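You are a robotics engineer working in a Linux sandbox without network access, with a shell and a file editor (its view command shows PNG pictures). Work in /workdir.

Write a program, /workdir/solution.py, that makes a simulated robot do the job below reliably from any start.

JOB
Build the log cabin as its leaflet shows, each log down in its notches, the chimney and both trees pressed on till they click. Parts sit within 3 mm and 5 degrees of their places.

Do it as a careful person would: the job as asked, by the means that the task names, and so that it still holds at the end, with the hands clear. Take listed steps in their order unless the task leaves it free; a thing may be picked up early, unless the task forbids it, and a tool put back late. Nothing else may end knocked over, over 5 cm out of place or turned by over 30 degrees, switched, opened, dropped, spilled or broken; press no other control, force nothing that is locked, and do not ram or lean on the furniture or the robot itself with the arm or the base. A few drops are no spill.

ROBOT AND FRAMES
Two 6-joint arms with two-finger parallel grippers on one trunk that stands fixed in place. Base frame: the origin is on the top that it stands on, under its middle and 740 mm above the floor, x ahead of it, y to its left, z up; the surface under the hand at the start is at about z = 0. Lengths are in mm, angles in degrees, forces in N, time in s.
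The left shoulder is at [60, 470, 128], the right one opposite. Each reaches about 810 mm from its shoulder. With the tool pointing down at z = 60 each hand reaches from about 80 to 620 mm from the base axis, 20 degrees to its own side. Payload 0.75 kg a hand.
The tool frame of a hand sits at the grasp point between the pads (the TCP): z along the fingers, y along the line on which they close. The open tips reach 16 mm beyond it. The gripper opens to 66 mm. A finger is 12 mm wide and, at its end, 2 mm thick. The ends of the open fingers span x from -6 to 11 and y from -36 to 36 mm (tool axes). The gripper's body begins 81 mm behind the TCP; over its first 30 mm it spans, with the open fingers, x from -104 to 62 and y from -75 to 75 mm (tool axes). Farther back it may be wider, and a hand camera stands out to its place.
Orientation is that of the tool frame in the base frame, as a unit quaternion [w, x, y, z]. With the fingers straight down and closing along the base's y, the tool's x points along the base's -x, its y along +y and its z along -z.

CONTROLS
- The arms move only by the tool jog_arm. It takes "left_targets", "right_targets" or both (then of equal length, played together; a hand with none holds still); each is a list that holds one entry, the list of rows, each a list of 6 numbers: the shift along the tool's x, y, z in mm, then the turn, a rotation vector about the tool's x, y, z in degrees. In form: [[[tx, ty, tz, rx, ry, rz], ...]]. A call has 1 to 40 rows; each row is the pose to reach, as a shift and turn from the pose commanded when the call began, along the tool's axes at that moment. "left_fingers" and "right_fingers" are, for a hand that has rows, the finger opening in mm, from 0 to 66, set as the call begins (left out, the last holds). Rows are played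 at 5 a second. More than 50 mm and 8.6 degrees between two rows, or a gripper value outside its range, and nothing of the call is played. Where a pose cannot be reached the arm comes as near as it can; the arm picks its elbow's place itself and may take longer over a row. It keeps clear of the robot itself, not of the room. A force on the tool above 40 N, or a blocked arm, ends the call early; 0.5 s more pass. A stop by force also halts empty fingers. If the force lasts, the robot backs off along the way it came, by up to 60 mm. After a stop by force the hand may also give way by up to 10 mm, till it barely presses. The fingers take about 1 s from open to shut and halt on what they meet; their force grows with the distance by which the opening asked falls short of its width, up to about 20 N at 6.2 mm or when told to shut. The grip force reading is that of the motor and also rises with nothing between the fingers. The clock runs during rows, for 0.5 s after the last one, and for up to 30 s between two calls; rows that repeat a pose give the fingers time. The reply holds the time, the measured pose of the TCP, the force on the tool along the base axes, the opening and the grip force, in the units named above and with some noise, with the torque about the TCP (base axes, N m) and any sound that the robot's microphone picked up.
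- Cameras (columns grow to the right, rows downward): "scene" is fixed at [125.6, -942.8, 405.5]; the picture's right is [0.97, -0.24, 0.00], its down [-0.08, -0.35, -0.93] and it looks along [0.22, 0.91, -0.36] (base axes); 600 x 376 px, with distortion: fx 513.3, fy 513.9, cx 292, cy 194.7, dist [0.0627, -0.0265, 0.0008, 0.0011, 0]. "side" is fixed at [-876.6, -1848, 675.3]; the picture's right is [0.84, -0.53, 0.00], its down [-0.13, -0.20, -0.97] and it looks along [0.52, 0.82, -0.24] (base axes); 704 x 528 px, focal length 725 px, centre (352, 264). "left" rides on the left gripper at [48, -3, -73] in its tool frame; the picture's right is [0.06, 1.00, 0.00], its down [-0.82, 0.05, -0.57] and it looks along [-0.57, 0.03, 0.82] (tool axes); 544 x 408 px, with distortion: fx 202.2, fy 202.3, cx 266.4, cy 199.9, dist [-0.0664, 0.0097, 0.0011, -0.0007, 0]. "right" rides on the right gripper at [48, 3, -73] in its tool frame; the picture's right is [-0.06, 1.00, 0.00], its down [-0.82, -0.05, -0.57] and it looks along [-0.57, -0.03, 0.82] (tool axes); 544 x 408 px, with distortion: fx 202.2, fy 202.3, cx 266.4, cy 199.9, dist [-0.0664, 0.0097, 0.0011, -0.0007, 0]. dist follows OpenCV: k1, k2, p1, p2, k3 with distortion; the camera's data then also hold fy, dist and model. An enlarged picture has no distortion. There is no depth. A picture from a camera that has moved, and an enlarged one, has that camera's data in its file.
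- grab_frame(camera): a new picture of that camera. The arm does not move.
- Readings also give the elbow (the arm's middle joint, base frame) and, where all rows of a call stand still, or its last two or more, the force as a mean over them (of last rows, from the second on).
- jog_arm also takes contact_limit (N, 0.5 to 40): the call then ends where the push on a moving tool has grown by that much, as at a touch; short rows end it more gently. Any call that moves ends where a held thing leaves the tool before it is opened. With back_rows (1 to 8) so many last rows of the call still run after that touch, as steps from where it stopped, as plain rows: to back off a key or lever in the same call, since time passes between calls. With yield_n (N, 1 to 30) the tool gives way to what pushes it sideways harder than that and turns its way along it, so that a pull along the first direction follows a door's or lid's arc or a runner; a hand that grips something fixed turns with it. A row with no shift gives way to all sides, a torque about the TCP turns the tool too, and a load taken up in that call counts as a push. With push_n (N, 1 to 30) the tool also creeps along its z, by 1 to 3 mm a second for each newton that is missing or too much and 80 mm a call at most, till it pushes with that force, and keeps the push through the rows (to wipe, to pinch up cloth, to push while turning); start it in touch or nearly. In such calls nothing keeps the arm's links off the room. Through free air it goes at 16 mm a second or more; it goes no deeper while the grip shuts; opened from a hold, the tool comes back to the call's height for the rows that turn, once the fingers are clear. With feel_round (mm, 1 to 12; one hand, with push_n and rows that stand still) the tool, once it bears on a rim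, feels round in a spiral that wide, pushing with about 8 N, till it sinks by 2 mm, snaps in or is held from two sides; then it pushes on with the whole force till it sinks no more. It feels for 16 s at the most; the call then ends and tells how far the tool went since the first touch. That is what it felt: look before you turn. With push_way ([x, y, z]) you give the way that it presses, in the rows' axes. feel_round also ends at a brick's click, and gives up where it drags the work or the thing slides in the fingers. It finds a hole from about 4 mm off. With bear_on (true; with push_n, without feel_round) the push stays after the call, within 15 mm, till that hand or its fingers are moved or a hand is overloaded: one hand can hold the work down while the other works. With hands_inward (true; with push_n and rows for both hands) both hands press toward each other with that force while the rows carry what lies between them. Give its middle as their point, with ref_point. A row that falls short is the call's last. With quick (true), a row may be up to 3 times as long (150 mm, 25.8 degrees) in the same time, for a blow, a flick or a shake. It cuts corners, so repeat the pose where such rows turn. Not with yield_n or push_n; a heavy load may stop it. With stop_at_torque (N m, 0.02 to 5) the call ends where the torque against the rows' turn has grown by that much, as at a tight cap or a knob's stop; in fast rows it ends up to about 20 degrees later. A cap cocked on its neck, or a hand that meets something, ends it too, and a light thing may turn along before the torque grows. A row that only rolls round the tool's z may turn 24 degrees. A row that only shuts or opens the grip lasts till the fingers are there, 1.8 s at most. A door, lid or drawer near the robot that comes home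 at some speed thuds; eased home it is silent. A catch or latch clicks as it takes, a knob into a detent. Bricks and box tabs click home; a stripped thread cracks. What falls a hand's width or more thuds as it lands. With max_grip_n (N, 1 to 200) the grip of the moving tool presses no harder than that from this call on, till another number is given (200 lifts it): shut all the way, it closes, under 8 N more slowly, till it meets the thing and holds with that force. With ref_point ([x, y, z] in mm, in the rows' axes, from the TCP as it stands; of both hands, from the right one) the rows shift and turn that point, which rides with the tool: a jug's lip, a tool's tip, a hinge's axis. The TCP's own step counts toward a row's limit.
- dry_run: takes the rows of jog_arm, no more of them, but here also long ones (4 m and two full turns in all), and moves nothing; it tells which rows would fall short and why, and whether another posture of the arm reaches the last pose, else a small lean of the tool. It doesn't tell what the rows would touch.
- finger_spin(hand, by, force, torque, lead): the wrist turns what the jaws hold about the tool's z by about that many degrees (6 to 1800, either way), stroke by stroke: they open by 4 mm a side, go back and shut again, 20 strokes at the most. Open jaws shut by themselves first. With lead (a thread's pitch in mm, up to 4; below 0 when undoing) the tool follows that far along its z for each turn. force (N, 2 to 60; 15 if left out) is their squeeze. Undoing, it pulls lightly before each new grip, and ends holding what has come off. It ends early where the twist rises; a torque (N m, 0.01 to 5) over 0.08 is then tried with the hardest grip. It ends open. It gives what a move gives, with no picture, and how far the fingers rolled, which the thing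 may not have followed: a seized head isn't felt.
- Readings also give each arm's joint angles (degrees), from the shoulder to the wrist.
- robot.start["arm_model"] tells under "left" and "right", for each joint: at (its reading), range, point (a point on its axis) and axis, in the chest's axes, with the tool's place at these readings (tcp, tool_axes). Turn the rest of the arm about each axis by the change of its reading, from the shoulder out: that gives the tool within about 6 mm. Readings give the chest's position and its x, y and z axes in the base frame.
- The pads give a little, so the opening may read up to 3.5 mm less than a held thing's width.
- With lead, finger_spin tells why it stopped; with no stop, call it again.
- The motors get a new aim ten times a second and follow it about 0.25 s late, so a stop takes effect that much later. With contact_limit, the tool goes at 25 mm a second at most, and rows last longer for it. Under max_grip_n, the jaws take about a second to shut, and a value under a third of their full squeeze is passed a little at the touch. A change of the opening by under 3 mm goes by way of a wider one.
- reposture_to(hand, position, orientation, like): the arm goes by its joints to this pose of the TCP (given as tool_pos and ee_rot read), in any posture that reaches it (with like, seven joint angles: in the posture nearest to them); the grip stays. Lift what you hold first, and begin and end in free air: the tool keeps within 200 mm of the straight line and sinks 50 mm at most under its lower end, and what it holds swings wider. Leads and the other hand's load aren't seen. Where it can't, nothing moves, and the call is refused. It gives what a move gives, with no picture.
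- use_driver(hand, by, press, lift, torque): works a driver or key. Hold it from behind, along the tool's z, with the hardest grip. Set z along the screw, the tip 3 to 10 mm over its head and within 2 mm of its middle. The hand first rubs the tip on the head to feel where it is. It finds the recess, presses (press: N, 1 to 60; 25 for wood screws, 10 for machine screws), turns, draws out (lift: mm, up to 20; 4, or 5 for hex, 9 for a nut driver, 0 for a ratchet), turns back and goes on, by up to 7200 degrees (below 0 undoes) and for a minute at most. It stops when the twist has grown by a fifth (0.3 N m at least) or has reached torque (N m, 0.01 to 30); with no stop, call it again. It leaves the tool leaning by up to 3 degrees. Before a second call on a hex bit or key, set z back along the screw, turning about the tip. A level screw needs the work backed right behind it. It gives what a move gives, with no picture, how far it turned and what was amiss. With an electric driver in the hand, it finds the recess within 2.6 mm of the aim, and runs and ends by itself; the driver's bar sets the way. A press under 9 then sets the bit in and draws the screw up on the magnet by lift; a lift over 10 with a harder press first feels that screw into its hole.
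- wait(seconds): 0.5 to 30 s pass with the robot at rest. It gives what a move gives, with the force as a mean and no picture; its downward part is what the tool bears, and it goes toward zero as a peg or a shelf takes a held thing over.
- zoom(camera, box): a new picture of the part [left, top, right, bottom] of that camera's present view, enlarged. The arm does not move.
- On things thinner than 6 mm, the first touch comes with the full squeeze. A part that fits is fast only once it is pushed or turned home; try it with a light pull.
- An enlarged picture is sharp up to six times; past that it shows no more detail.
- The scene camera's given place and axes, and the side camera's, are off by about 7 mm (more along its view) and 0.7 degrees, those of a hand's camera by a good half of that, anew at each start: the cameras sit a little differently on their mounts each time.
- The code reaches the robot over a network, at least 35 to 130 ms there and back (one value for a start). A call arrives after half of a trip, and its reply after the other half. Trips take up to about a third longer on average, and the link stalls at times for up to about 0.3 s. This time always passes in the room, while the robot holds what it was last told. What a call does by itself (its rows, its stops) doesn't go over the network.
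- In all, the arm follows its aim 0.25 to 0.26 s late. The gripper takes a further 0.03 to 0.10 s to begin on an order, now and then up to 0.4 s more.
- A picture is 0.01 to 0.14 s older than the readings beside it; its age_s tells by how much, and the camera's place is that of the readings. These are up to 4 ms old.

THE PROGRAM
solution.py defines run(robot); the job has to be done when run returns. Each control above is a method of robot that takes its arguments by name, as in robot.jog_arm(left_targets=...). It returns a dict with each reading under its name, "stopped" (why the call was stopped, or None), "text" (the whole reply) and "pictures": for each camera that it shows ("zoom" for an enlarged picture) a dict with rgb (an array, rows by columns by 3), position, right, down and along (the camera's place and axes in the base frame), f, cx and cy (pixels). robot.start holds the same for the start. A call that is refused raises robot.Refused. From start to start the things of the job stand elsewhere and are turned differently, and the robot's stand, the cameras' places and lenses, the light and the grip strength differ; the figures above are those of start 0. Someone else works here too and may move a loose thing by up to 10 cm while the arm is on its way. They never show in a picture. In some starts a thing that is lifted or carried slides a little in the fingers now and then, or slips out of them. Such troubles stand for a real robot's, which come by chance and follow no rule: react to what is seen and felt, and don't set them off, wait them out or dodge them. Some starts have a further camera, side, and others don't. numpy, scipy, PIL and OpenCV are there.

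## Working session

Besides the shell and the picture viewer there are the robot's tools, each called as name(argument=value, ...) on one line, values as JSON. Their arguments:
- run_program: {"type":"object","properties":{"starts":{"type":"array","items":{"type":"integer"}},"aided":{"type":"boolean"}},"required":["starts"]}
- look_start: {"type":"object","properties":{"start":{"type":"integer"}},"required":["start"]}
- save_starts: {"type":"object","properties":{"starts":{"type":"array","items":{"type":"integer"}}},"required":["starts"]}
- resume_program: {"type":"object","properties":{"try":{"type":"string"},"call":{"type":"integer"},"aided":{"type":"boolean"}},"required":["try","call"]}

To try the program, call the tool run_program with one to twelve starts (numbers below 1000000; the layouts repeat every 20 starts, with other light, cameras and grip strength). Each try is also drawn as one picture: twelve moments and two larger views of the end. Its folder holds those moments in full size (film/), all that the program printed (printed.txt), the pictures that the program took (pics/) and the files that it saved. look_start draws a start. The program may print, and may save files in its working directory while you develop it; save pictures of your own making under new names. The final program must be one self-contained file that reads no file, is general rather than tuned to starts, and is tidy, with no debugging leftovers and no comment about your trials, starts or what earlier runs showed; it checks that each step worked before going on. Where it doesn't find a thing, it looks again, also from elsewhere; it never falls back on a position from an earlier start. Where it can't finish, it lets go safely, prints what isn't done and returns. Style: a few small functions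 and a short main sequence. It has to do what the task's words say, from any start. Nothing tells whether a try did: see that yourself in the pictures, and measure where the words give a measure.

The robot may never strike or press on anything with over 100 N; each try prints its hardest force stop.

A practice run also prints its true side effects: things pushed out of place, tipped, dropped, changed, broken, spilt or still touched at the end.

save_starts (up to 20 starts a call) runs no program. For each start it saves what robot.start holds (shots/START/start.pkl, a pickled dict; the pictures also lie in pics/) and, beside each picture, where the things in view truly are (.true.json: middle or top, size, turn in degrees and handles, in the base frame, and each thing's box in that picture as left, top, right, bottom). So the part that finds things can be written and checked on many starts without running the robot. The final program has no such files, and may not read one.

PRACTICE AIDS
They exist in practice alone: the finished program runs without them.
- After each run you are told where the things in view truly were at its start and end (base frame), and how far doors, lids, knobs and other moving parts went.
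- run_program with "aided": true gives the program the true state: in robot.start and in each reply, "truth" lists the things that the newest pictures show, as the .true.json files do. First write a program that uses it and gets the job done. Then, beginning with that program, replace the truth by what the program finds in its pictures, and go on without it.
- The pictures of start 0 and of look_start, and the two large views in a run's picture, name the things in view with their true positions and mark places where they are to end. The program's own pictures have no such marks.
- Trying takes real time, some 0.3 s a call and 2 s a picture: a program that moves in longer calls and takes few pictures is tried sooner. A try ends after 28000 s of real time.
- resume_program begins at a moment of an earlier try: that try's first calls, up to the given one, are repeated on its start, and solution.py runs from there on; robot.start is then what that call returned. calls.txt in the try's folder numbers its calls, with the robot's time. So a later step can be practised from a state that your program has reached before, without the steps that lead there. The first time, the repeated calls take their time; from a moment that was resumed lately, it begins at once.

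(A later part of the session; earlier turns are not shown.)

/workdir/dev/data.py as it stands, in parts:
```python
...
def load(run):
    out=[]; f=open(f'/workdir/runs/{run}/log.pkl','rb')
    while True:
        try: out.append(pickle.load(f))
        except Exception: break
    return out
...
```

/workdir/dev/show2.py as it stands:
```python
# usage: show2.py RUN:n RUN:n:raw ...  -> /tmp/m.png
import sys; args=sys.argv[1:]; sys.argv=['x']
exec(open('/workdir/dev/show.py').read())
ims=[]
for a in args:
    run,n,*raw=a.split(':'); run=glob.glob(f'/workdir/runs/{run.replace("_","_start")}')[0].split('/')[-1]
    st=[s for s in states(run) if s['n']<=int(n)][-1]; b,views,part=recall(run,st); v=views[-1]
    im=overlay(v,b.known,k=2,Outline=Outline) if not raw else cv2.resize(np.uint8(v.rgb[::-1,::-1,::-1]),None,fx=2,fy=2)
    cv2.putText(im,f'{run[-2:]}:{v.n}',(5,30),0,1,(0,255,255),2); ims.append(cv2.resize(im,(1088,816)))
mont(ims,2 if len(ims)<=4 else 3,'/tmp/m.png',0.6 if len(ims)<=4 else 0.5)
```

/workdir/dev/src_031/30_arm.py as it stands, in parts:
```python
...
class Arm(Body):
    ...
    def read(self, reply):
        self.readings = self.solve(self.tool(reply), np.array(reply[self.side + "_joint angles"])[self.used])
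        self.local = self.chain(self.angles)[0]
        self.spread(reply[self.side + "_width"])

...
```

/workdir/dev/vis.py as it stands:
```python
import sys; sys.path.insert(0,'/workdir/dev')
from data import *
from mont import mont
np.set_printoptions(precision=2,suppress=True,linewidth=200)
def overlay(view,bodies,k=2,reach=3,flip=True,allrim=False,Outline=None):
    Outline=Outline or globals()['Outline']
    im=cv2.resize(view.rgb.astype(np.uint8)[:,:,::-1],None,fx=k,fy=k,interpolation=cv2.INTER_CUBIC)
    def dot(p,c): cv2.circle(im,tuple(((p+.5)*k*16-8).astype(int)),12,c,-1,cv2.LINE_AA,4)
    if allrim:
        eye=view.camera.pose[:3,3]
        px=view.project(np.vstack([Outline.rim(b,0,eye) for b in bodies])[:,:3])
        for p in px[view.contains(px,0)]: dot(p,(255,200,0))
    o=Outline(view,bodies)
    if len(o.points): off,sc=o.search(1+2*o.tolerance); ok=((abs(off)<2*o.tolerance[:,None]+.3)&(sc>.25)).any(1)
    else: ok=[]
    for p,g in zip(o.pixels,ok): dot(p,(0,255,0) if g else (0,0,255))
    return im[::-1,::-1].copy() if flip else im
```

```bash
cd /workdir; grep -E "INTERRUPTED|PLAN|FOUND|PLACED|SHOVE|EXAMINE|GRIPPED" runs/032_start74/dev.txt | tail -42 | cut -c1-210
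```

```text
 343  538 PLACED short log [-.84 -.23 .05 .05 .05 .03]
 346  538 PLAN short log 10.37 left hold [-17.8 .00 8.04] 30.00 z [-.03 .50 -.87] [.50 .04 -.87] [33 -10 151 -28 61 -36] [66 43 59 -30 70 -101]
 355  555 GRIPPED 20.50 22.00 [1.23 .39 -1.46 -.08 -.03 -.05]
 379  588 PLACED short log [.80 .43 1.25 -.30 1.11 -.21]
 379  588 PLAN long log 2.81 left hold [1 .00 11.2] 36.00 z [.02 -.34 -.94] [.03 -.34 -.94] [19 2 132 28 42 -88] [45 34 69 15 62 -46]
 386  600 GRIPPED 20.50 22.00 [-1.51 -.25 -1.68 .20 -.16 -.07]
 390  606 INTERRUPTED FORCED DROP long log at [334. 304. 118.] width 0.2
 400  634 EXAMINE 3 309.22 306.19 21.00
 400  634 FOUND long log 0.98 [310 305 20.4] -87.22 [-.01 .99 -.12]
 400  634 PLAN long log 33.52 left hold [2.16 13 .00] 38.00 z [.13 -.16 -.98] [.25 -.15 -.96] [31 -4 136 7 37 -62] [75 24 99 -16 46 -1]
 409  658 GRIPPED 22.50 24.00 [-1.02 -.20 -.62 -.09 .14 .17]
 411  661 INTERRUPTED stopped in row 2 (left hand): the held thing left the tool; the commanded pose is now the measured one
 421  687 EXAMINE 3 315.33 306.90 21.00
 421  687 FOUND long log 0.95 [316 306 20.6] -87.57 [-.01 .99 .15]
 421  687 PLAN long log 33.66 left hold [2.16 13 .00] 38.00 z [-.14 -.17 -.97] [.25 -.15 -.96] [25 5 125 15 54 -72] [75 24 99 -16 46 -1]
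 432  715 GRIPPED 22.60 24.00 [-.23 -.64 -.26 .05 .02 .24]
 447  749 EXAMINE 3 224.91 30.40 21.00
 447  749 FOUND long log 0.95 [224 29.7 12.3] -85.76 [.01 .99 -.14]
 447  749 PLAN long log 34.91 left hold [5.11 11.4 .00] 38.00 z [.10 .34 -.94] [.21 .36 -.91] [75 43 66 -11 89 -8] [46 9 122 -27 59 -22]
 455  772 GRIPPED 22.70 24.00 [-.68 .49 1.6 .05 .17 -.08]
 471  809 EXAMINE 3 338.29 307.69 21.00
 471  809 FOUND long log 0.97 [339 306 20.7] -85.55 [-.01 .99 -.12]
 471  809 PLAN long log 34.21 left hold [5.11 11.4 .00] 38.00 z [.08 .36 -.93] [.20 .36 -.91] [43 13 117 -21 64 -30] [76 43 65 -16 90 -4]
 480  831 GRIPPED 22.30 24.00 [.50 .76 -.01 -.15 .05 .17]
 495  865 EXAMINE 3 223.62 27.35 21.00
 495  865 FOUND long log 0.94 [223 28.4 12.6] 93.55 [-.02 .98 .19]
 495  865 PLAN long log 35.65 left hold [5.11 11.4 .00] 38.00 z [.15 .33 -.93] [.21 .36 -.91] [76 42 67 -13 87 -6] [46 9 122 -27 59 -22]
 504  891 GRIPPED 22.40 24.00 [-.09 -.66 -.29 .01 .06 -.01]
 518  925 EXAMINE 3 336.95 309.66 21.00
 518  925 FOUND long log 0.97 [337 308 20.7] 94.13 [.01 .99 .13]
 518  925 PLAN long log 34.32 left hold [5.11 11.4 .00] 38.00 z [.10 .36 -.93] [.20 .36 -.91] [43 12 118 -22 63 -29] [76 43 65 -16 90 -3]
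 526  946 GRIPPED 22.50 24.00 [.66 .07 -.63 -.07 .17 -.07]
 540  979 EXAMINE 3 224.48 31.10 21.00
 540  979 FOUND long log 0.97 [224 28.9 11.9] -85.21 [-.01 .99 -.14]
 540  979 PLAN long log 34.67 left hold [4.24 11.9 .00] 38.00 z [.12 .19 -.97] [.23 .19 -.96] [74 36 76 -10 76 -7] [42 4 127 -23 49 -28]
 548 1002 GRIPPED 22.60 24.00 [.10 .55 .82 -.08 .27 .03]
 564 1039 EXAMINE 3 336.97 308.18 21.00
 564 1039 FOUND long log 0.97 [338 305 21.1] -85.93 [-.02 .99 -.12]
 564 1039 PLAN long log 34.19 left hold [5.11 11.4 .00] 38.00 z [.08 .37 -.93] [.20 .36 -.91] [43 13 117 -21 64 -30] [76 43 65 -16 90 -4]
 573 1060 GRIPPED 22.30 24.00 [.47 .28 -.23 .11 .12 -.19]
 588 1093 EXAMINE 3 224.88 27.69 21.00
 588 1093 FOUND long log 0.96 [223 28.8 12.4] -85.95 [.01 .99 -.14]
```

```bash
cd /workdir; awk '/FORCED DROP ridge/{f=1} f' runs/032_start80/dev.txt | cut -c1-230 | head -70; tail -25 runs/032_start80/calls.txt | cut -c1-200
```

```text
 759 1395 INTERRUPTED FORCED DROP ridge pole at [382.  -0. 167.] width 0.0
 759 1395 travel left [280 340 290] height 208.05
 760 1399 travel right [325 -83.5 280] height 167.04
 762 1403 look right [.04 -.18 .35 .06 .11 -.06] base 0.98 626 all 0.91 2110 surprise 4 long log:0.41
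 762 1403 travel right [282 -167 218] height 218.35
 764 1408 look right [-.87 1.1 .60 -.00 .08 .12] base 0.00 0 all 0.96 1391 surprise 5
 764 1408 travel right [238 -394 218] height 218.35
 766 1414 look right [-1.39 -1.33 -1.26 .27 -.20 .15] base 0.95 161 all 0.97 1764 surprise 12
 766 1414 travel right [427 -381 218] height 218.35
 768 1419 look right [-.72 .09 -1.89 .19 .40 .10] base 0.77 235 all 0.91 1620 surprise 10
 768 1419 EXAMINE 4 325.72 -293.13 16.00
 768 1419 travel left [270 165 270] height 270.00
 770 1422 look left [.60 -.43 .27 .02 .07 .05] base 0.95 628 all 0.90 1438 surprise 6
 770 1422 travel left [305 400 300] height 269.71
 772 1426 look left [-.18 .11 -.68 -.02 -.23 .08] base 0.94 475 all 0.92 647 surprise 1
 772 1426 travel left [410 375 270] height 270.00
 774 1428 look left [.66 -.22 -.73 .07 -.01 .11] base 0.96 304 all 0.89 514 surprise 1
 774 1428 travel right [270 -95 270] height 220.70
 777 1436 look right [1.01 .19 .22 .08 .11 .05] base 0.99 608 all 0.94 1724 surprise 6
 777 1436 travel right [305 -330 300] height 265.02
 779 1440 look right [-.33 -.59 -1.31 -.03 -.30 -.00] base 0.98 368 all 0.97 1278 surprise 4
 779 1440 travel right [410 -305 270] height 270.00
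 781 1442 look right [.29 -.54 -1.29 -.12 -.11 .05] base 0.94 402 all 0.97 1000 surprise 4
 781 1442 travel right [380 -117 270] height 270.00
 783 1445 look right [.52 .65 1 .14 .07 -.03] base 1.00 431 all 0.91 1473 surprise 5 long log:0.48
 783 1445 travel right [257 -169 218] height 218.27
 785 1450 look right [-.01 .11 1.29 .17 -.08 .01] base 0.00 0 all 0.90 1448 surprise 2
 785 1450 travel right [290 -425 218] height 215.70
 788 1459 look right [-.17 -1.78 -2.19 .37 .05 .12] base 0.90 254 all 0.97 1735 surprise 10
 788 1459 travel right [413 -374 218] height 218.27
 790 1463 look right [-.34 -.18 -.73 .08 .27 -.06] base 0.92 191 all 0.94 1632 surprise 6
 790 1463 EXAMINE 4 307.37 -292.59 16.00
 790 1463 travel right [220 -195 270] height 218.34
 793 1471 look right [.64 -.83 -.22 .05 .14 .14] base 1.00 345 all 0.93 975 surprise 3
 793 1471 travel right [283 -167 218] height 218.23
 795 1476 look right [.39 .92 1.79 .04 -.19 -.10] base 0.00 0 all 0.94 1416 surprise 5
 795 1476 travel right [246 -395 218] height 216.40
 798 1484 look right [-1.39 -.83 -1.07 .21 -.28 .07] base 0.85 181 all 0.96 1782 surprise 6
 798 1484 travel right [434 -376 218] height 218.23
 800 1489 look right [-.62 .23 -1.62 .19 .32 .05] base 0.84 221 all 0.94 1567 surprise 6
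 800 1489 EXAMINE 4 330.47 -291.61 16.00
 800 1489 travel right [340 -425 300] height 219.45
 803 1497 look right [.24 -.44 -1.66 -.11 -.28 .09] base 0.94 296 all 0.95 897 surprise 2
 803 1497 travel left [400 165 270] height 270.00
 805 1500 look left [-.10 -.47 .84 .01 .08 .01] base 0.98 423 all 0.95 1321 surprise 7
 805 1500 travel left [220 265 270] height 268.15
 807 1503 look left [.75 .80 -.31 -.08 .07 .08] base 0.97 556 all 0.95 767 surprise 2
 807 1503 travel left [340 495 300] height 270.36
 809 1506 look left [-.35 .10 -1.32 -.04 -.37 .06] base 0.95 397 all 0.91 540 surprise 1
 809 1506 travel right [325 -83.5 280] height 280.00
 811 1510 look right [.61 .45 1.12 .18 .10 -.13] base 0.99 566 all 0.92 2145 surprise 6 long log:0.45
 811 1510 travel right [292 -166 218] height 218.21
 813 1515 look right [.02 .68 1.58 .13 -.17 -.08] base 0.00 0 all 0.96 1382 surprise 2
 813 1515 travel right [247 -393 218] height 216.20
 815 1522 look right [-.78 -.92 -.67 .23 -.17 .08] base 0.78 150 all 0.95 1632 surprise 4
 815 1522 travel right [436 -381 218] height 218.21
 817 1527 look right [-.70 .08 -1.58 .22 .29 .03] base 0.77 247 all 0.93 1570 surprise 6
 817 1527 EXAMINE 4 335.26 -292.44 16.00
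 817 1527 travel right [259 -11.5 185] height 185.27
 820 1535 look right [1.07 .06 2.25 .29 .07 -.15] base 1.00 119 all 0.81 1078 surprise 9 long log:0.34
 820 1535 travel right [346 -5.78 286] height 178.70
 822 1538 look right [.15 .75 -.15 -.13 -.07 -.06] base 0.00 0 all 0.93 713 surprise 7 gable:0.54
 822 1538 travel right [420 -219 203] height 202.51
 824 1542 look right [-1.04 -.26 -.58 .08 -.21 .07] base 0.87 296 all 0.92 462 surprise 1
 824 1542 EXAMINE 4 526.99 12.36 16.00
 824 1542   guess ridge pole 1.00 [.99 .99 1] 0.99 [535 20.6 7.01] -91.63 [.00 .05 1]
 824 1542   pale ridge pole [.00]
 824 1542 FOUND ridge pole 1.00 [535 20.7 7.01] -91.56 [-.00 .05 1]
 824 1542 PLAN ridge pole 16.72 left hold [-1.37 .00 12.4] 28.00 z [.02 -.64 -.77] [-.07 -.64 -.77] [34 55 51 39 55 -76] [45 16 95 41 49 -73]
 824 1542 travel left [531 22.2 94.3] height 94.28
827 1551.8 s jog_arm
828 1555.8 s jog_arm
829 1555.9 s grab_frame
830 1558.5 s jog_arm
831 1558.6 s grab_frame
832 1560.8 s jog_arm
833 1560.9 s grab_frame
834 1563.2 s jog_arm
835 1565.5 s jog_arm
836 1568.0 s jog_arm
837 1571.4 s jog_arm
838 1571.5 s grab_frame
839 1574.3 s jog_arm
840 1574.5 s grab_frame
841 1576.2 s jog_arm
842 1576.3 s grab_frame
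843 1578.8 s jog_arm
844 1581.0 s jog_arm
845 1583.2 s jog_arm
846 1584.5 s jog_arm
847 1586.5 s jog_arm
848 1589.2 s jog_arm
849 1593.3 s jog_arm
850 1603.7 s jog_arm
851 1607.7 s jog_arm
```

```bash
cd /workdir; for s in 74 75 76 77 78 80; do echo == $s; grep -E "INTERRUPTED|PLAN|FOUND|PLACED|SHOVE" runs/032_start$s/dev.txt | awk '/INTERRUPTED/{f=1} f{print} /PLACED/{f=0}' | grep -E "log|INTERR" | grep -vE "tree|pole|gable" | sed -E 's/ z \[.*//; s/stopped in row.*the held/slip/' | cut -c1-100 | head -24; done
```

```text
== 74
 172  209 INTERRUPTED slip thing left the tool; the commanded pose is now the measured one
 182  234 FOUND long log 0.96 [430 314 19.6] 93.76 [.01 .98 -.18]
 182  234 PLAN long log 33.34 left hold [3.25 11.9 .00] 38.00
 205  290 FOUND long log 0.94 [225 30.6 14] 94.79 [.02 .99 .13]
 205  290 PLAN long log 2.42 left hold [2.16 .00 10.5] 35.00
 215  313 INTERRUPTED slip thing left the tool; the commanded pose is now the measured one
 224  332 FOUND long log 0.91 [419 145 50.4] -92.16 [.41 .28 .87]
 224  332 PLAN long log 3.97 left hold [-4.24 .00 9.41] 35.00
 252  377 PLACED long log [.67 -.40 1.57 1.45 .15 -.08]
 265  407 INTERRUPTED FORCED DROP long log at [224.  31.  82.] width 0.0
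 275  431 FOUND long log 0.94 [230 32.8 12.4] 96.77 [.02 .79 -.62]
 275  431 PLAN long log 26.29 right hold [4.24 -2.34 10.1] 29.00
 315  495 PLACED long log [-1.31 -.11 2.03 -.18 .96 .16]
 390  606 INTERRUPTED FORCED DROP long log at [334. 304. 118.] width 0.2
 400  634 FOUND long log 0.98 [310 305 20.4] -87.22 [-.01 .99 -.12]
 400  634 PLAN long log 33.52 left hold [2.16 13 .00] 38.00
 411  661 INTERRUPTED slip thing left the tool; the commanded pose is now the measured one
 421  687 FOUND long log 0.95 [316 306 20.6] -87.57 [-.01 .99 .15]
 421  687 PLAN long log 33.66 left hold [2.16 13 .00] 38.00
 447  749 FOUND long log 0.95 [224 29.7 12.3] -85.76 [.01 .99 -.14]
 447  749 PLAN long log 34.91 left hold [5.11 11.4 .00] 38.00
 471  809 FOUND long log 0.97 [339 306 20.7] -85.55 [-.01 .99 -.12]
 471  809 PLAN long log 34.21 left hold [5.11 11.4 .00] 38.00
 495  865 FOUND long log 0.94 [223 28.4 12.6] 93.55 [-.02 .98 .19]
== 75
  67   81 INTERRUPTED FORCED DROP long log at [412. 139.  78.] width 0.0
  76   98 FOUND long log 0.81 [465 135 16.1] -89.98 [-.04 1 -.04]
  76   98 PLAN long log 30.75 left hold [-3.25 11.9 .00] 38.00
  97  143 FOUND long log 0.97 [436 298 20.2] -86.63 [-.00 .97 .22]
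  97  143 PLAN long log 33.83 left hold [3.25 11.9 .00] 38.00
 119  201 FOUND long log 0.90 [151 61.9 12.5] 85.75 [.03 .99 .12]
 119  201 PLAN long log 2.41 left hold [3.25 .00 9.4] 35.00
 146  241 PLACED long log [-.32 -.28 .30 1.32 .18 -.08]
 264  431 INTERRUPTED FORCED DROP short log at [356. 437. 102.] width 0.0
 273  453 FOUND short log 0.91 [377 444 19.5] 91.30 [.01 .98 .18]
 273  453 PLAN short log 31.54 left hold [3.25 11.9 .00] 38.00
 295  512 FOUND short log 0.84 [154 62.3 12.9] 84.12 [-.02 .99 .15]
 295  512 PLAN short log 94.36 left hold [-3.25 -8.56 8.27] 31.00
 312  558 PLAN short log 2.31 right hold [2.16 .00 10.5] 35.00
 342  612 PLACED short log [-.21 .36 .33 -.51 .43 .17]
== 76
 282  352 INTERRUPTED FORCED DROP short log at [210. 474.  87.] width 0.0
 292  376 FOUND short log 0.97 [277 470 21.7] 80.94 [.01 -.84 .55]
 292  376 PLAN short log 42.11 left hold [3.25 -8.56 8.27] 37.00
 307  412 PLAN short log 2.39 right hold [2.16 .00 10.5] 35.00
 347  472 PLACED short log [.03 -.14 .80 -.27 .68 -.02]
 617  889 INTERRUPTED FORCED DROP chimney at [363. -46. 211.] width 0.0
== 77
 105  121 INTERRUPTED FORCED DROP long log at [307.  48.  76.] width 0.0
 115  145 FOUND long log 1.00 [308 52.4 37.2] -91.34 [-.01 .62 -.78]
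 115  145 PLAN long log 18.01 left hold [-2.16 2.6 11.2] 35.00
 145  196 PLACED long log [-.94 -.07 .06 -.06 .02 -.19]
 243  322 INTERRUPTED FORCED DROP long log at [288. 272.  88.] width 0.0
 254  351 FOUND long log 0.96 [289 276 21.8] 95.21 [.01 -.02 -1]
 254  351 PLAN long log 1.57 left hold [2.16 .00 10.5] 35.00
 288  402 PLACED long log [-.51 .05 -.39 .34 -.54 .11]
 319  444 INTERRUPTED the short log is not where it was
 329  470 FOUND short log 0.99 [296 423 21.8] -85.09 [-.01 .05 1]
 329  470 PLAN short log 3.28 left hold [-5.11 .00 8.95] 35.00
 358  516 PLACED short log [.34 .24 .95 -.47 .75 .07]
 369  535 INTERRUPTED FORCED DROP long log at [402. 109. 140.] width 0.2
 378  556 FOUND long log 0.90 [407 130 70.1] 94.71 [-.73 -.14 .67]
 378  556 PLAN long log 8.10 left hold [23 .00 11.2] 36.00
 431  632 PLACED long log [.77 -.63 .50 .99 -.12 -.13]
== 78
 213  269 INTERRUPTED FORCED DROP long log at [410. 314. 114.] width 0.0
 223  296 FOUND long log 0.99 [408 316 21.3] -93.18 [-.01 .05 1]
 223  296 PLAN long log 1.91 left hold [2.16 .00 10.5] 35.00
 255  346 PLACED long log [.31 .03 -.29 -.06 .18 .23]
 418  566 INTERRUPTED FORCED DROP long log at [277. 203. 120.] width 0.2
 428  595 FOUND long log 0.94 [278 208 26.7] 91.11 [-.06 .03 -1]
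 428  595 PLAN long log 1.15 left hold [3.25 .00 9.4] 35.00
 472  663 PLACED long log [.44 .20 .59 -.00 -.06 .07]
 610  873 INTERRUPTED FORCED DROP door at [302.  40. 123.] width 0.0
 675 1015 INTERRUPTED FORCED DROP roof at [377.  20. 223.] width 0.0
 746 1144 INTERRUPTED no roof is to be seen
 909 1450 INTERRUPTED stopped in row 9 (right hand): the force on the tool passed its limit at 40 N 
 912 1456 INTERRUPTED stopped in row 5 (right hand): the force on the tool passed its limit at 42 N 
== 80
  60   73 INTERRUPTED FORCED DROP long log at [427. 109.  75.] width 0.1
  70   94 FOUND long log 0.88 [444 111 11.7] 83.23 [-.00 1 .07]
  70   94 PLAN long log 2.78 left hold [3.25 .00 9.4] 35.00
  98  141 PLACED long log [.25 1.18 .44 .44 .23 .04]
 239  349 INTERRUPTED the long log is not where it was
 250  380 FOUND long log 0.99 [268 306 20.9] 96.41 [.01 .28 -.96]
 250  380 PLAN long log 2.15 left hold [3.25 .00 9.4] 35.00
 295  452 PLACED long log [.09 -.49 .83 -.00 -.91 -.00]
 307  473 INTERRUPTED FORCED DROP short log at [302. 442.  94.] width 0.0
 318  500 FOUND short log 0.94 [270 446 20.6] 91.09 [.01 .99 -.17]
 318  500 PLAN short log 31.51 left hold [-3.25 11.9 .00] 38.00
 341  554 FOUND short log 0.95 [258 480 20.7] 93.24 [.01 .98 -.21]
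 341  554 PLAN short log 33.81 left hold [3.25 11.9 .00] 38.00
 364  615 FOUND short log 0.89 [178 59 11.8] -95.99 [.00 .98 -.17]
 364  615 PLAN short log 35.35 left hold [-3.25 11.2 4.07] 37.50
 387  673 FOUND short log 0.96 [255 478 20.2] 92.67 [-.00 .99 .16]
 387  673 PLAN short log 51.90 left hold [4.24 -8.57 8.27] 31.00
 403  713 PLAN short log 2.20 left hold [3.25 .00 9.4] 35.00
 430  751 PLACED short log [-.87 -.65 .12 -.03 .23 -.15]
 498  824 INTERRUPTED FORCED DROP long log at [356. 218. 144.] width 0.0
 510  852 FOUND long log 0.81 [326 143 29] 173.41 [-.04 .99 .09]
 510  852 SHOVE long log left [446 114 27.8] [453 174 27.8] [-.06 -.42 -.91]
 516  898 INTERRUPTED no hand could take the long log as it lay
 524  914 FOUND long log 0.81 [447 137 15] 81.15 [-.06 .99 -.14]
```

```bash
cd /workdir; awk '$1>=824' runs/032_start80/dev.txt | cut -c1-230 | tail -n +7; cat dev/calls.py
```

```text
 824 1542 travel left [531 22.2 94.3] height 94.28
 826 1549 look left [-.05 1.8 -.85 -.28 -.16 -.03] base 0.76 290 all 0.71 671 surprise 6 ridge pole:0.54
 826 1549 CONFIRM ridge pole 0.54 276 0.85 [-17.8 .33 .28 .08 -.00 .53]
 826 1549 INTERRUPTED the ridge pole has moved
 827 1552 PLAN ridge pole 17.23 left hold [-21.4 .00 12.4] 28.00 z [.03 -.64 -.77] [-.07 -.64 -.77] [31 50 60 42 53 -82] [43 14 98 42 50 -76]
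 827 1552 travel left [534 59.5 94.6] height 94.56
 829 1556 look left [.12 -.09 .81 .05 -.07 -.13] base 0.82 263 all 0.88 638 surprise 12
 831 1558 look left [1.03 1.12 -.35 -.14 .01 -.13] base 0.90 123 all 0.77 302 surprise 1
 833 1561 look left [.07 .28 -.30 -.04 .00 -.02] base 0.83 106 all 0.71 288 surprise 0
 834 1563   settle [-2.46 5.49 -27.9] 3.22
 835 1566 STOP stopped in row 8 (left hand): the force on the tool passed its limit at 56 N (the readings are from after the stop); the commanded pose is now the measured one
 835 1566 INTERRUPTED stopped in row 8 (left hand): the force on the tool passed its limit at 56 N (the readings are from after the stop); the commanded pose is now the measured one
 836 1568 PLAN ridge pole 18.11 left hold [-.19 .00 12.8] 28.00 z [.04 -.50 -.87] [-.05 -.50 -.87] [35 55 45 26 62 -66] [48 18 88 27 56 -60]
 836 1568 travel left [531 39.6 95.3] height 95.35
 838 1571 look left [-.19 .02 -1.08 .00 -.01 .09] base 0.84 255 all 0.90 528 surprise 1
 840 1574 look left [2.52 .01 2.08 .15 .17 -.25] base 1.00 107 all 0.83 309 surprise 4
 842 1576 look left [-.01 -.12 -.11 .03 .01 -.03] base 0.96 110 all 0.88 313 surprise 0
 843 1579   settle [-.16 2.86 -14.2] 0.78
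 844 1581   settle [-.98 3.79 -13.2] 1.16
 845 1583   settle [-.57 3.19 -12.3] 1.48
 846 1584 GRIPPED 0.00 14.00 [-9.08 1.36 -8.98 -.74 -.71 .94]
 847 1586 INTERRUPTED the arm fell short
 848 1589 PLAN ridge pole 18.98 left hold [-5.81 .00 9.54] 28.00 z [.04 -.50 -.86] [-.05 -.50 -.87] [35 55 47 26 61 113] [47 18 89 27 55 119]
 848 1589 travel left [532 40.2 92.3] height 82.80
 848 1589 INTERRUPTED row 1 steps farther than a row can; nothing moved
 849 1593 PLAN ridge pole 18.98 left hold [-5.81 .00 9.54] 28.00 z [.04 -.50 -.86] [-.05 -.50 -.87] [35 55 47 26 61 113] [47 18 89 27 55 119]
 849 1593 travel left [532 40.2 92.3] height 92.35
 849 1593 INTERRUPTED row 1 steps farther than a row can; nothing moved
 849 1593 PLAN ridge pole 18.98 left hold [-5.81 .00 9.54] 28.00 z [.04 -.50 -.86] [-.05 -.50 -.87] [35 55 47 26 61 113] [47 18 89 27 55 119]
 849 1593 travel left [532 40.2 92.3] height 92.35
 849 1593 INTERRUPTED row 1 steps farther than a row can; nothing moved
 849 1593 PLAN ridge pole 18.98 left hold [-5.81 .00 9.54] 28.00 z [.04 -.50 -.86] [-.05 -.50 -.87] [35 55 47 26 61 113] [47 18 89 27 55 119]
 849 1593 travel left [532 40.2 92.3] height 92.35
 849 1593 INTERRUPTED row 1 steps farther than a row can; nothing moved
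 849 1593 PLAN ridge pole 18.98 left hold [-5.81 .00 9.54] 28.00 z [.04 -.50 -.86] [-.05 -.50 -.87] [35 55 47 26 61 113] [47 18 89 27 55 119]
 849 1593 travel left [532 40.2 92.3] height 92.35
 849 1593 INTERRUPTED row 1 steps farther than a row can; nothing moved
 849 1593 travel left [280 340 290] height 127.98
 850 1604 travel right [280 -340 290] height 206.36
# calls.py RUN a b : the calls with forces
exec(open('/workdir/dev/lib.py').read())
L=load(sys.argv[1])
for i in range(int(sys.argv[2]),int(sys.argv[3])+1):
    n,k,r=L[i]
    if n=='jog_arm':
        s='left' if 'left_targets' in k else 'right'; rows=np.array(k[s+'_targets'][0])
        print(i,s,len(rows),'first',_fmt(rows[0]),'last',_fmt(rows[-1]),{a:b for a,b in k.items() if 'targets' not in a and a!='push_way'},'pos',_fmt(np.array(r[s+'_tool_pos'])),'F',_fmt(np.array(r[s+'_force'])),'w',r[s+'_width'],'q',_fmt(np.array(r[s+'_joint angles'])),(r['stopped'] or '')[:60])
```

```bash
cd /workdir; python3 dev/calls.py 032_start80 826 856 | cut -c1-260; python3 - <<'EOF'
exec(open('/workdir/dev/lib.py').read())
L=load('032_start80')
for i in (847,848): print([l for l in L[i][2]['text'].split('\n') if not l.startswith(('left_','right_','chest'))])
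EOF
python3 dev/show2.py 032_80:829:raw 032_80:833:raw 032_80:824:raw 032_80:842:raw
```

```text
827 left 10 first [-14 1.56 -18.4 -.99 -.65 .91] last [-60.3 -4.17 -81.7 -1.08 -.92 .97] {} pos [524 26 166] F [-.10 -.10 -6.4] w 27.9 q [34.8 45 .00 41 32.1 69.4 -63.6] 
828 left 6 first [7.26 .55 5.91 .41 .34 -.32] last [74.1 5.72 38.1 -.58 -.03 -.21] {'left_fingers': 28.0} pos [536 54.2 94.5] F [19.6 -12.7 -1] w 27.9 q [31.7 44.1 .00 56.4 37.3 58.7 -75.8] 
830 left 9 first [15.2 -3.92 17.1 1.52 1.1 -1.07] last [53.8 -7.87 57.4 1.6 1.26 -.87] {} pos [541 52.7 56.6] F [.90 -1.9 12.4] w 27.9 q [31.4 46.8 .00 59.5 40.9 53.4 -82.8] 
832 left 7 first [-2.08 .71 -2.08 -.16 -.11 .16] last [22.2 -5.15 21.8 .75 1.22 -1.42] {} pos [542 50.2 52.2] F [-11.7 5 22.5] w 27.9 q [31.7 47 .00 60.2 41.5 51.4 -85] 
834 left 8 first [-25.3 7.03 -21.2 -2.13 -1.62 3.26] last [-1.06 -2.42 3.45 .16 -.05 .27] {} pos [542 49.1 51.1] F [-12.3 7 27.9] w 27.9 q [31.8 47.2 .00 59.9 41.4 51.5 -84.2] 
835 left 8 first [-9.01 5.4 -10.6 -.75 -.46 .92] last [15.5 -4.59 12 1.16 .93 -1.68] {} pos [542 48.3 51.8] F [-5.6 3.3 2.2] w 27.9 q [31.8 47.1 .00 60.2 41.9 51.3 -84.6] stopped in row 8 (left hand): the force on the tool passed i
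836 left 9 first [-21.9 7.11 -20.1 -1.78 -1.34 1.63] last [-72.6 7.25 -78.9 -1.88 -1.63 1.7] {} pos [534 48.5 137] F [-.10 .60 -7] w 27.9 q [32.2 40.4 .00 56.4 37.7 58.5 -77.4] 
837 left 7 first [9.75 -1.7 9.9 .80 .75 -.12] last [24.6 -10.3 48.1 3.93 12.5 -3.01] {'left_fingers': 28.0} pos [533 33.5 111] F [-19.4 15.2 -3.4] w 27.9 q [36.1 48.9 .00 40.9 23.4 68.3 -62.6] 
839 left 10 first [1.93 1.42 -.09 -.18 -.29 -.23] last [37.5 -3 62.8 1.07 .25 -1.02] {} pos [538 30.6 42.1] F [-2.4 1.6 3.6] w 27.9 q [36 53.6 .00 45.2 25.2 61 -66] 
841 left 5 first [-6.96 1.07 -4.17 -.52 -.50 .57] last [-1.73 -.28 10.8 -.23 -.56 .91] {} pos [540 24.2 42.4] F [-14.2 10.1 10.2] w 27.9 q [36.3 54.4 .00 43.7 25.7 60.6 -65.7] 
843 left 8 first [-4.2 1.71 -10 .04 .06 -.72] last [6.68 -.81 4.21 .38 .46 -.53] {} pos [538 24.2 40.8] F [-.10 .50 15.9] w 27.9 q [36.3 54.6 .00 43.6 25.8 61.1 -66.2] 
844 left 8 first [-4.08 1.38 -5.63 -.32 -.11 -.01] last [6.9 -1.22 7.36 .07 .55 .07] {} pos [539 23.3 39.9] F [-4 .70 19.2] w 27.9 q [36.4 54.3 .00 44.5 25.7 59.6 -66.3] 
845 left 8 first [-6.51 2.29 -7.78 -.49 -.26 .28] last [7.05 -1.79 6.44 .57 .59 -.06] {} pos [539 23.9 39] F [-7.3 2.8 24.3] w 27.9 q [36.4 54.3 .00 44.6 25.7 59.8 -67.4] 
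846 left 1 first [.00 .00 .00 .00 .00 .00] last [.00 .00 .00 .00 .00 .00] {'left_fingers': 0.0} pos [539 23.7 39.1] F [-12.5 6.1 21.8] w 0.0 q [36.4 54.3 .00 44.6 25.7 59.8 -67.4] 
847 left 1 first [.00 .00 .00 .00 .00 .00] last [.00 .00 .00 .00 .00 .00] {'left_fingers': 28.0} pos [539 24 39.7] F [5.8 -3.9 1.8] w 28.2 q [36.5 54.2 .00 44.6 25.5 59.8 -67.1] 
848 left 10 first [-19.2 6.84 -25.1 -2.06 -1.49 1.2] last [-56 3.13 -93.9 -2.16 -1.72 1.24] {} pos [526 35.9 88.8] F [16.7 -11.9 -2] w 28.2 q [36.1 45.3 .00 52.7 26.3 59.1 -68.2] 
849 left 9 first [22.7 -6.42 19.9 -1.02 -.87 .63] last [-18.4 -4.81 -46.4 -1.13 -1.15 .65] {} pos [514 47.7 134] F [-.20 -.10 -6.6] w 28.2 q [35.9 38.4 .00 56.8 25.9 60.6 -67.4] 
850 left 21 first [31.9 -10.1 22.7 -.46 .22 -.23] last [160 -225 -285 -20.5 32 -90.5] {} pos [278 349 252] F [8 -3.6 4] w 28.2 q [29 -23.1 .00 108 .00 90.7 27.6] 
851 right 16 first [-7.51 .07 -13.3 1.05 -1.18 -.64] last [94.9 75.5 -170 14.9 27 62.2] {} pos [283 -342 294] F [3 .50 -6.1] w 65.5 q [30.9 -19.2 .00 97.1 -1.3 100 27] 
['time_s: 1586.5', "left hand out of reach, approached as far as the arm can: row 1 (row 1: the arm can't take that pose from this posture; short by 0.0 mm and 4.0 degrees)", "left joints allow a turn about the tool's z of: [100.0, -240.0]", 'stops so far: 1, the hardest at 56 N']
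['time_s: 1589.2', "left joints allow a turn about the tool's z of: [100.0, -240.0]", 'stops so far: 1, the hardest at 56 N']Traceback (most recent call last):
  File "/workdir/dev/calls.py", line 5, in <module>
    n,k,r=L[i]
          ~^^^
IndexError: list index out of range
```

View /tmp/m.png

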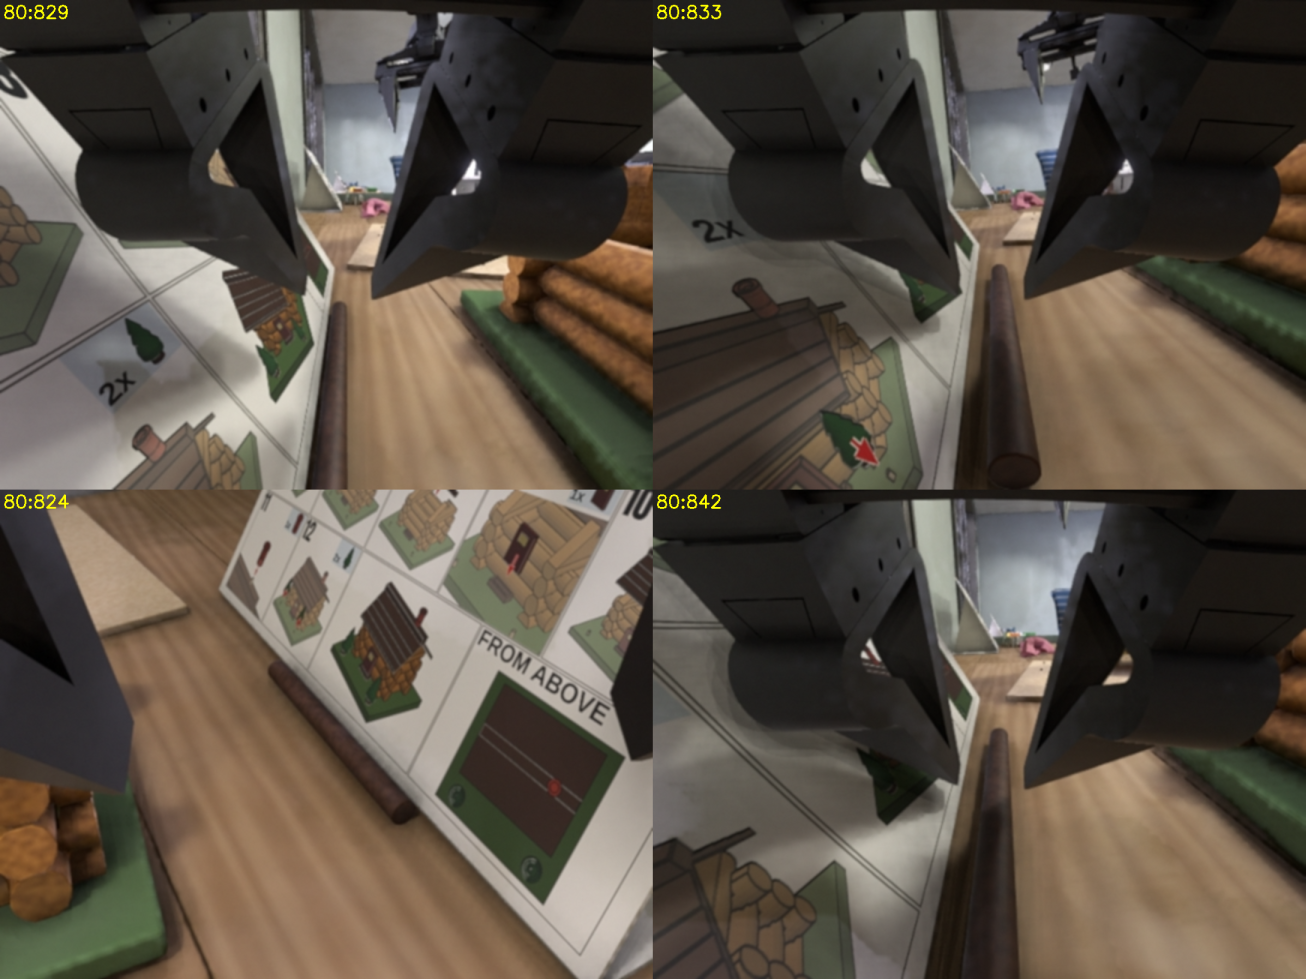

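```bash
cd /workdir; awk '/FORCED DROP tree/{f=1} f' runs/032_start76/dev.txt | grep -E "INTERRUPTED|PLAN|FOUND|PLACED|SHOVE" | cut -c1-200; awk '/FORCED DROP tree/{f=1} f' runs/032_start78/dev.txt | grep -vE "look|travel|guess" | cut -c1-220 | head -30; n=$(grep "FOUND tree" runs/032_start76/dev.txt | tail -8 | awk '{print $1}' | sed -n '1p;8p'); python3 dev/show2.py $(for i in $n; do echo 032_76:$i 032_76:$((i-2)); done)
```

```text
 710 1077 INTERRUPTED FORCED DROP tree at [291. -71. 174.] width 0.1
 719 1097 FOUND tree 1.00 [295 -90.4 14.9] -2.64 [.08 1 .02]
 719 1097 PLAN tree 15.78 right hold [-4.73 4.73 20] 44.00 z [.09 .63 -.77] [.54 .07 -.84] [47 13 127 75 22 -109] [83 18 74 -32 80 -35]
 731 1134 INTERRUPTED no hand could take the tree as it lay
 733 1138 INTERRUPTED no hand could take the tree as it lay
 735 1142 INTERRUPTED no hand could take the tree as it lay
 748 1174 FOUND tree 1.00 [298 -89.5 15.1] -3.14 [-.31 .95 .01]
 748 1174 PLAN tree 15.46 right hold [-6.46 1.73 20] 44.00 z [-.01 .64 -.77] [.74 .31 -.59] [44 15 124 69 30 -101] [88 9 97 -57 61 -34]
 759 1210 INTERRUPTED no hand could take the tree as it lay
 761 1216 INTERRUPTED no hand could take the tree as it lay
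 763 1220 INTERRUPTED no hand could take the tree as it lay
 776 1253 FOUND tree 0.99 [295 -86.6 15.6] -2.45 [-.36 .93 -.01]
 776 1253 PLAN tree 17.39 right hold [-6.69 .00 20] 44.00 z [-.05 .66 -.75] [.77 .45 -.45] [44 16 123 71 33 -101] [88 6 107 -73 52 -29]
 786 1287 INTERRUPTED no hand could take the tree as it lay
 788 1291 INTERRUPTED no hand could take the tree as it lay
 881 1370 INTERRUPTED FORCED DROP tree at [247. -30. 128.] width 0.0
 890 1394 EXAMINE 5 163.18 -40.97 45.39
 890 1394   pale tree [.00]
 890 1394 FOUND tree 0.98 [191 -41.9 18.9] -98.03 [.37 .90 -.22]
 890 1394 PLAN tree 31.61 right hold [-.00 9.98 4.11] 31.00 z [.13 -.13 -.98] [.00 .77 -.64] [78 30 87 -9 69 -95] [62 2 105 41 34 -55]
 897 1415 GRIPPED 16.90 17.00 [.20 .11 -.82 -.25 .47 -.16]
 900 1422 PLAN tree 6.73 left hold [-.00 -5.11 23.9] 44.00 z [.01 -.91 -.42] [.34 .01 -.94] [58 -3 120 88 29 77] [70 15 111 -25 51 -92]
 907 1442 GRIPPED 28.60 30.00 [-2.29 .08 .39 .41 -.38 .15]
 908 1447 SOUND heard: thud
 909 1450 STOP stopped in row 9 (right hand): the force on the tool passed its limit at 40 N (the readings are from after the stop) (hand on the other arm); the commanded pose is now the measured one
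 909 1450 INTERRUPTED stopped in row 9 (right hand): the force on the tool passed its limit at 40 N (the readings are from after the stop) (hand on the other arm); the commanded pose is now the measured one
 910 1452 STOP stopped in row 9 (right hand): the force on the tool passed its limit at 40 N (the readings are from after the stop) (hand on the other arm); the commanded pose is now the measured one
 912 1456 STOP stopped in row 5 (right hand): the force on the tool passed its limit at 42 N (the readings are from after the stop) (hand on the other arm); the commanded pose is now the measured one
 912 1456 INTERRUPTED stopped in row 5 (right hand): the force on the tool passed its limit at 42 N (the readings are from after the stop) (hand on the other arm); the commanded pose is now the measured one
 922 1479 EXAMINE 5 151.51 89.16 45.39
 922 1479   pale tree [.00]
 922 1479 FOUND tree 1.00 [126 89.2 19.1] 125.73 [-.34 .92 -.20]
 922 1479 PLAN tree 31.75 left hold [-.00 9.98 4.11] 31.00 z [-.18 .09 -.98] [.00 -.77 -.64] [75 20 103 10 64 100] [61 2 105 41 34 -55]
 930 1510 GRIPPED 16.60 17.00 [.73 1.34 .45 -.33 -.24 -.09]
 934 1519 PLAN tree 16.22 right hold [2.91 -5.04 23] 38.00 z [.51 .60 -.61] [.42 .27 -.87] [79 -1 109 -46 33 -56] [78 45 62 -26 54 -123]
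 942 1538   settle [.70 -.04 -.11] 0.24
 943 1539 GRIPPED 28.50 30.00 [-.06 .30 -.50 -.01 -.01 -.06]
 950 1557 inspect [1.17 -.47 2.04 .88 -1.15 -.77] True
 953 1559 inspect [.08 .04 -.32 .57 -.37 -.29] True
 953 1559 OVER [.30 -.33 3.56 .28 -.27 -.24]
 954 1562   settle [-.31 1.99 3.79] 0.34
 955 1564   settle [-.87 -.71 -2.06] 0.11
 956 1566   settle [.49 -.79 -1.36] 0.22
 958 1566 inspect [.18 .07 -.25 .49 -.23 -.21] True
 958 1566 OVER [-1 -.48 1.36 .59 .03 -.19]
```

View /tmp/m.png

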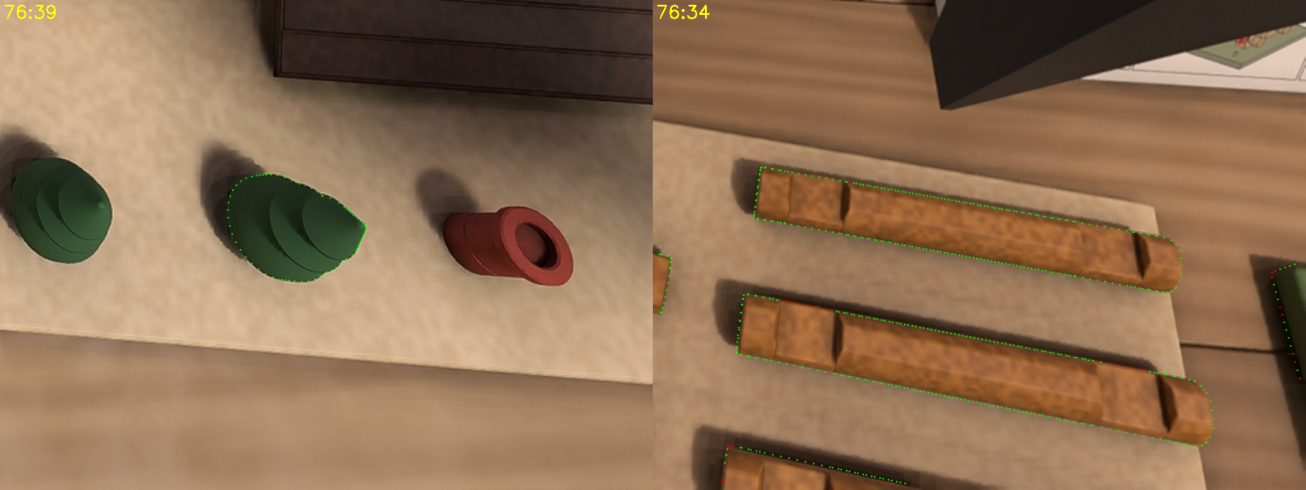

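```bash
cd /workdir; awk '$1>=719 && $1<=748' runs/032_start76/dev.txt | grep -v guess | cut -c1-170; python3 dev/calls.py 032_start78 905 912 | cut -c1-240; python3 dev/show2.py 032_76:719 032_76:730 032_78:904 032_78:906
```

```text
 719 1097 look right [2.28 1.28 -2.13 .09 .10 .07] base 0.99 761 all 0.99 1390 surprise 16
 719 1097 EXAMINE 5 287.40 -114.08 45.39
 719 1097   pale tree [.00]
 719 1097 FOUND tree 1.00 [295 -90.4 14.9] -2.64 [.08 1 .02]
 719 1097 PLAN tree 15.78 right hold [-4.73 4.73 20] 44.00 z [.09 .63 -.77] [.54 .07 -.84] [47 13 127 75 22 -109] [83 18 74 -32 80 -35]
 719 1097 travel right [287 -110 96.7] height 96.67
 721 1117 look right [-1.18 2 .10 -.36 -.14 .10] base 0.93 701 all 0.92 1251 surprise 10
 723 1120 look right [.21 .57 .28 -.14 -.01 .27] base 0.81 496 all 0.88 1027 surprise 8
 725 1122 look right [-.51 .76 .66 -.21 -.06 -.00] base 0.72 248 all 0.84 888 surprise 5
 726 1124   settle [-.81 -1.27 -1.45] 0.51
 727 1126   settle [.07 -.05 -.14] 0.25
 728 1128 GRIPPED 28.60 30.00 [.16 .30 .08 -.11 .35 .03]
 729 1130 travel right [225 -10.9 217] height 105.52
 731 1134 look right [-.36 -1.19 -1.84 .20 -.28 .36] base 1.00 379 all 0.99 1253 surprise 6
 731 1134 INTERRUPTED no hand could take the tree as it lay
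 731 1134 travel right [225 -10.4 217] height 217.18
 733 1138 look right [-.19 .08 -.22 .02 -.02 -.01] base 1.00 369 all 1.00 1256 surprise 3
 733 1138 INTERRUPTED no hand could take the tree as it lay
 733 1138 travel right [225 -10.4 217] height 216.43
 735 1142 look right [.05 -.12 -.17 .04 .02 -.01] base 1.00 365 all 0.99 1249 surprise 2
 735 1142 INTERRUPTED no hand could take the tree as it lay
 735 1142 travel right [292 -111 46.4] height 126.42
 737 1150 look right [1.09 1.23 -.07 -.24 .06 .20] base 0.84 319 all 0.87 681 surprise 4
 740 1156 travel right [296 -94.2 280] height 129.86
 742 1162 look right [.28 -.15 -.84 -.11 .02 .04] base 0.99 418 all 1.00 927 surprise 1
 742 1162 travel right [168 -86.7 250] height 249.99
 744 1165 look right [-.30 -.63 -3.4 -.46 .37 .36] base 0.99 830 all 0.99 1634 surprise 9
 744 1165 travel right [265 -239 250] height 249.99
 746 1170 look right [.43 -.19 .37 -.03 .02 .05] base 0.81 982 all 0.86 1465 surprise 4
 746 1170 travel right [387 -200 250] height 245.67
 748 1174 look right [2.42 1.28 -3.17 .28 .17 .12] base 0.97 787 all 0.98 1433 surprise 13
 748 1174 EXAMINE 5 292.70 -114.15 45.39
 748 1174   pale tree [.00]
 748 1174 FOUND tree 1.00 [298 -89.5 15.1] -3.14 [-.31 .95 .01]
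 748 1174 PLAN tree 15.46 right hold [-6.46 1.73 20] 44.00 z [-.01 .64 -.77] [.74 .31 -.59] [44 15 124 69 30 -101] [88 9 97 -57 61 -34]
 748 1174 travel right [301 -110 96.8] height 96.81
905 left 9 first [1.59 -.10 -1.08 .03 .18 .09] last [-52.9 7.96 24.6 -.65 -.67 .43] {} pos [218 16.1 203] F [2.2 1.1 5.4] w 44.0 q [60.6 -1.9 .00 119 84.6 25.2 76.6] 
907 left 1 first [.00 .00 .00 .00 .00 .00] last [.00 .00 .00 .00 .00 .00] {'left_fingers': 0.0} pos [219 16.1 202] F [.10 3 2.6] w 28.6 q [60.6 -1.9 .00 119 84.4 25.1 76.9] 
908 right 1 first [.00 .00 .00 .00 .00 .00] last [.00 .00 .00 .00 .00 .00] {'right_fingers': 66.0} pos [228 -3.8 211] F [3.9 6.7 -1.7] w 23.3 q [62.4 1.7 .00 105 37.2 33.8 -52] 
909 right 9 first [-2.59 .21 -3.26 -.05 -.14 -.39] last [-59.9 -1.43 -54.4 .24 -.33 -.22] {} pos [227 -7.2 245] F [1.8 4.3 6.6] w 12.9 q [62.6 1.7 .00 95.2 26.6 46.2 -40.3] stopped in row 9 (right hand): the force on the tool passed 
910 right 9 first [-9.79 .09 -13.9 .72 -1.6 -.58] last [-54 -3.77 -56.8 .43 -.21 .28] {} pos [228 -6.9 284] F [3.9 5.6 6.6] w 2.3 q [62.7 3.8 .00 83.3 21.5 59.4 -33.6] stopped in row 9 (right hand): the force on the tool passed 
911 left 7 first [14.3 .01 -6.16 .51 1.58 .87] last [55.8 -2.41 -20.4 .54 2.42 .92] {} pos [219 8.7 286] F [-.70 1.4 -20.8] w 8.7 q [61 -6.8 .00 112 74.1 26.3 93.1] 
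912 right 21 first [-9.63 1.49 -24.8 1.26 -2.74 .08] last [254 -46 -225 34.8 27.7 87.2] {} pos [223 -17.9 310] F [-4.9 -8.3 -5.8] w 1.1 q [62.4 .30 .00 83.9 22.2 59.6 -31] stopped in row 5 (right hand): the force on the tool passed 
```

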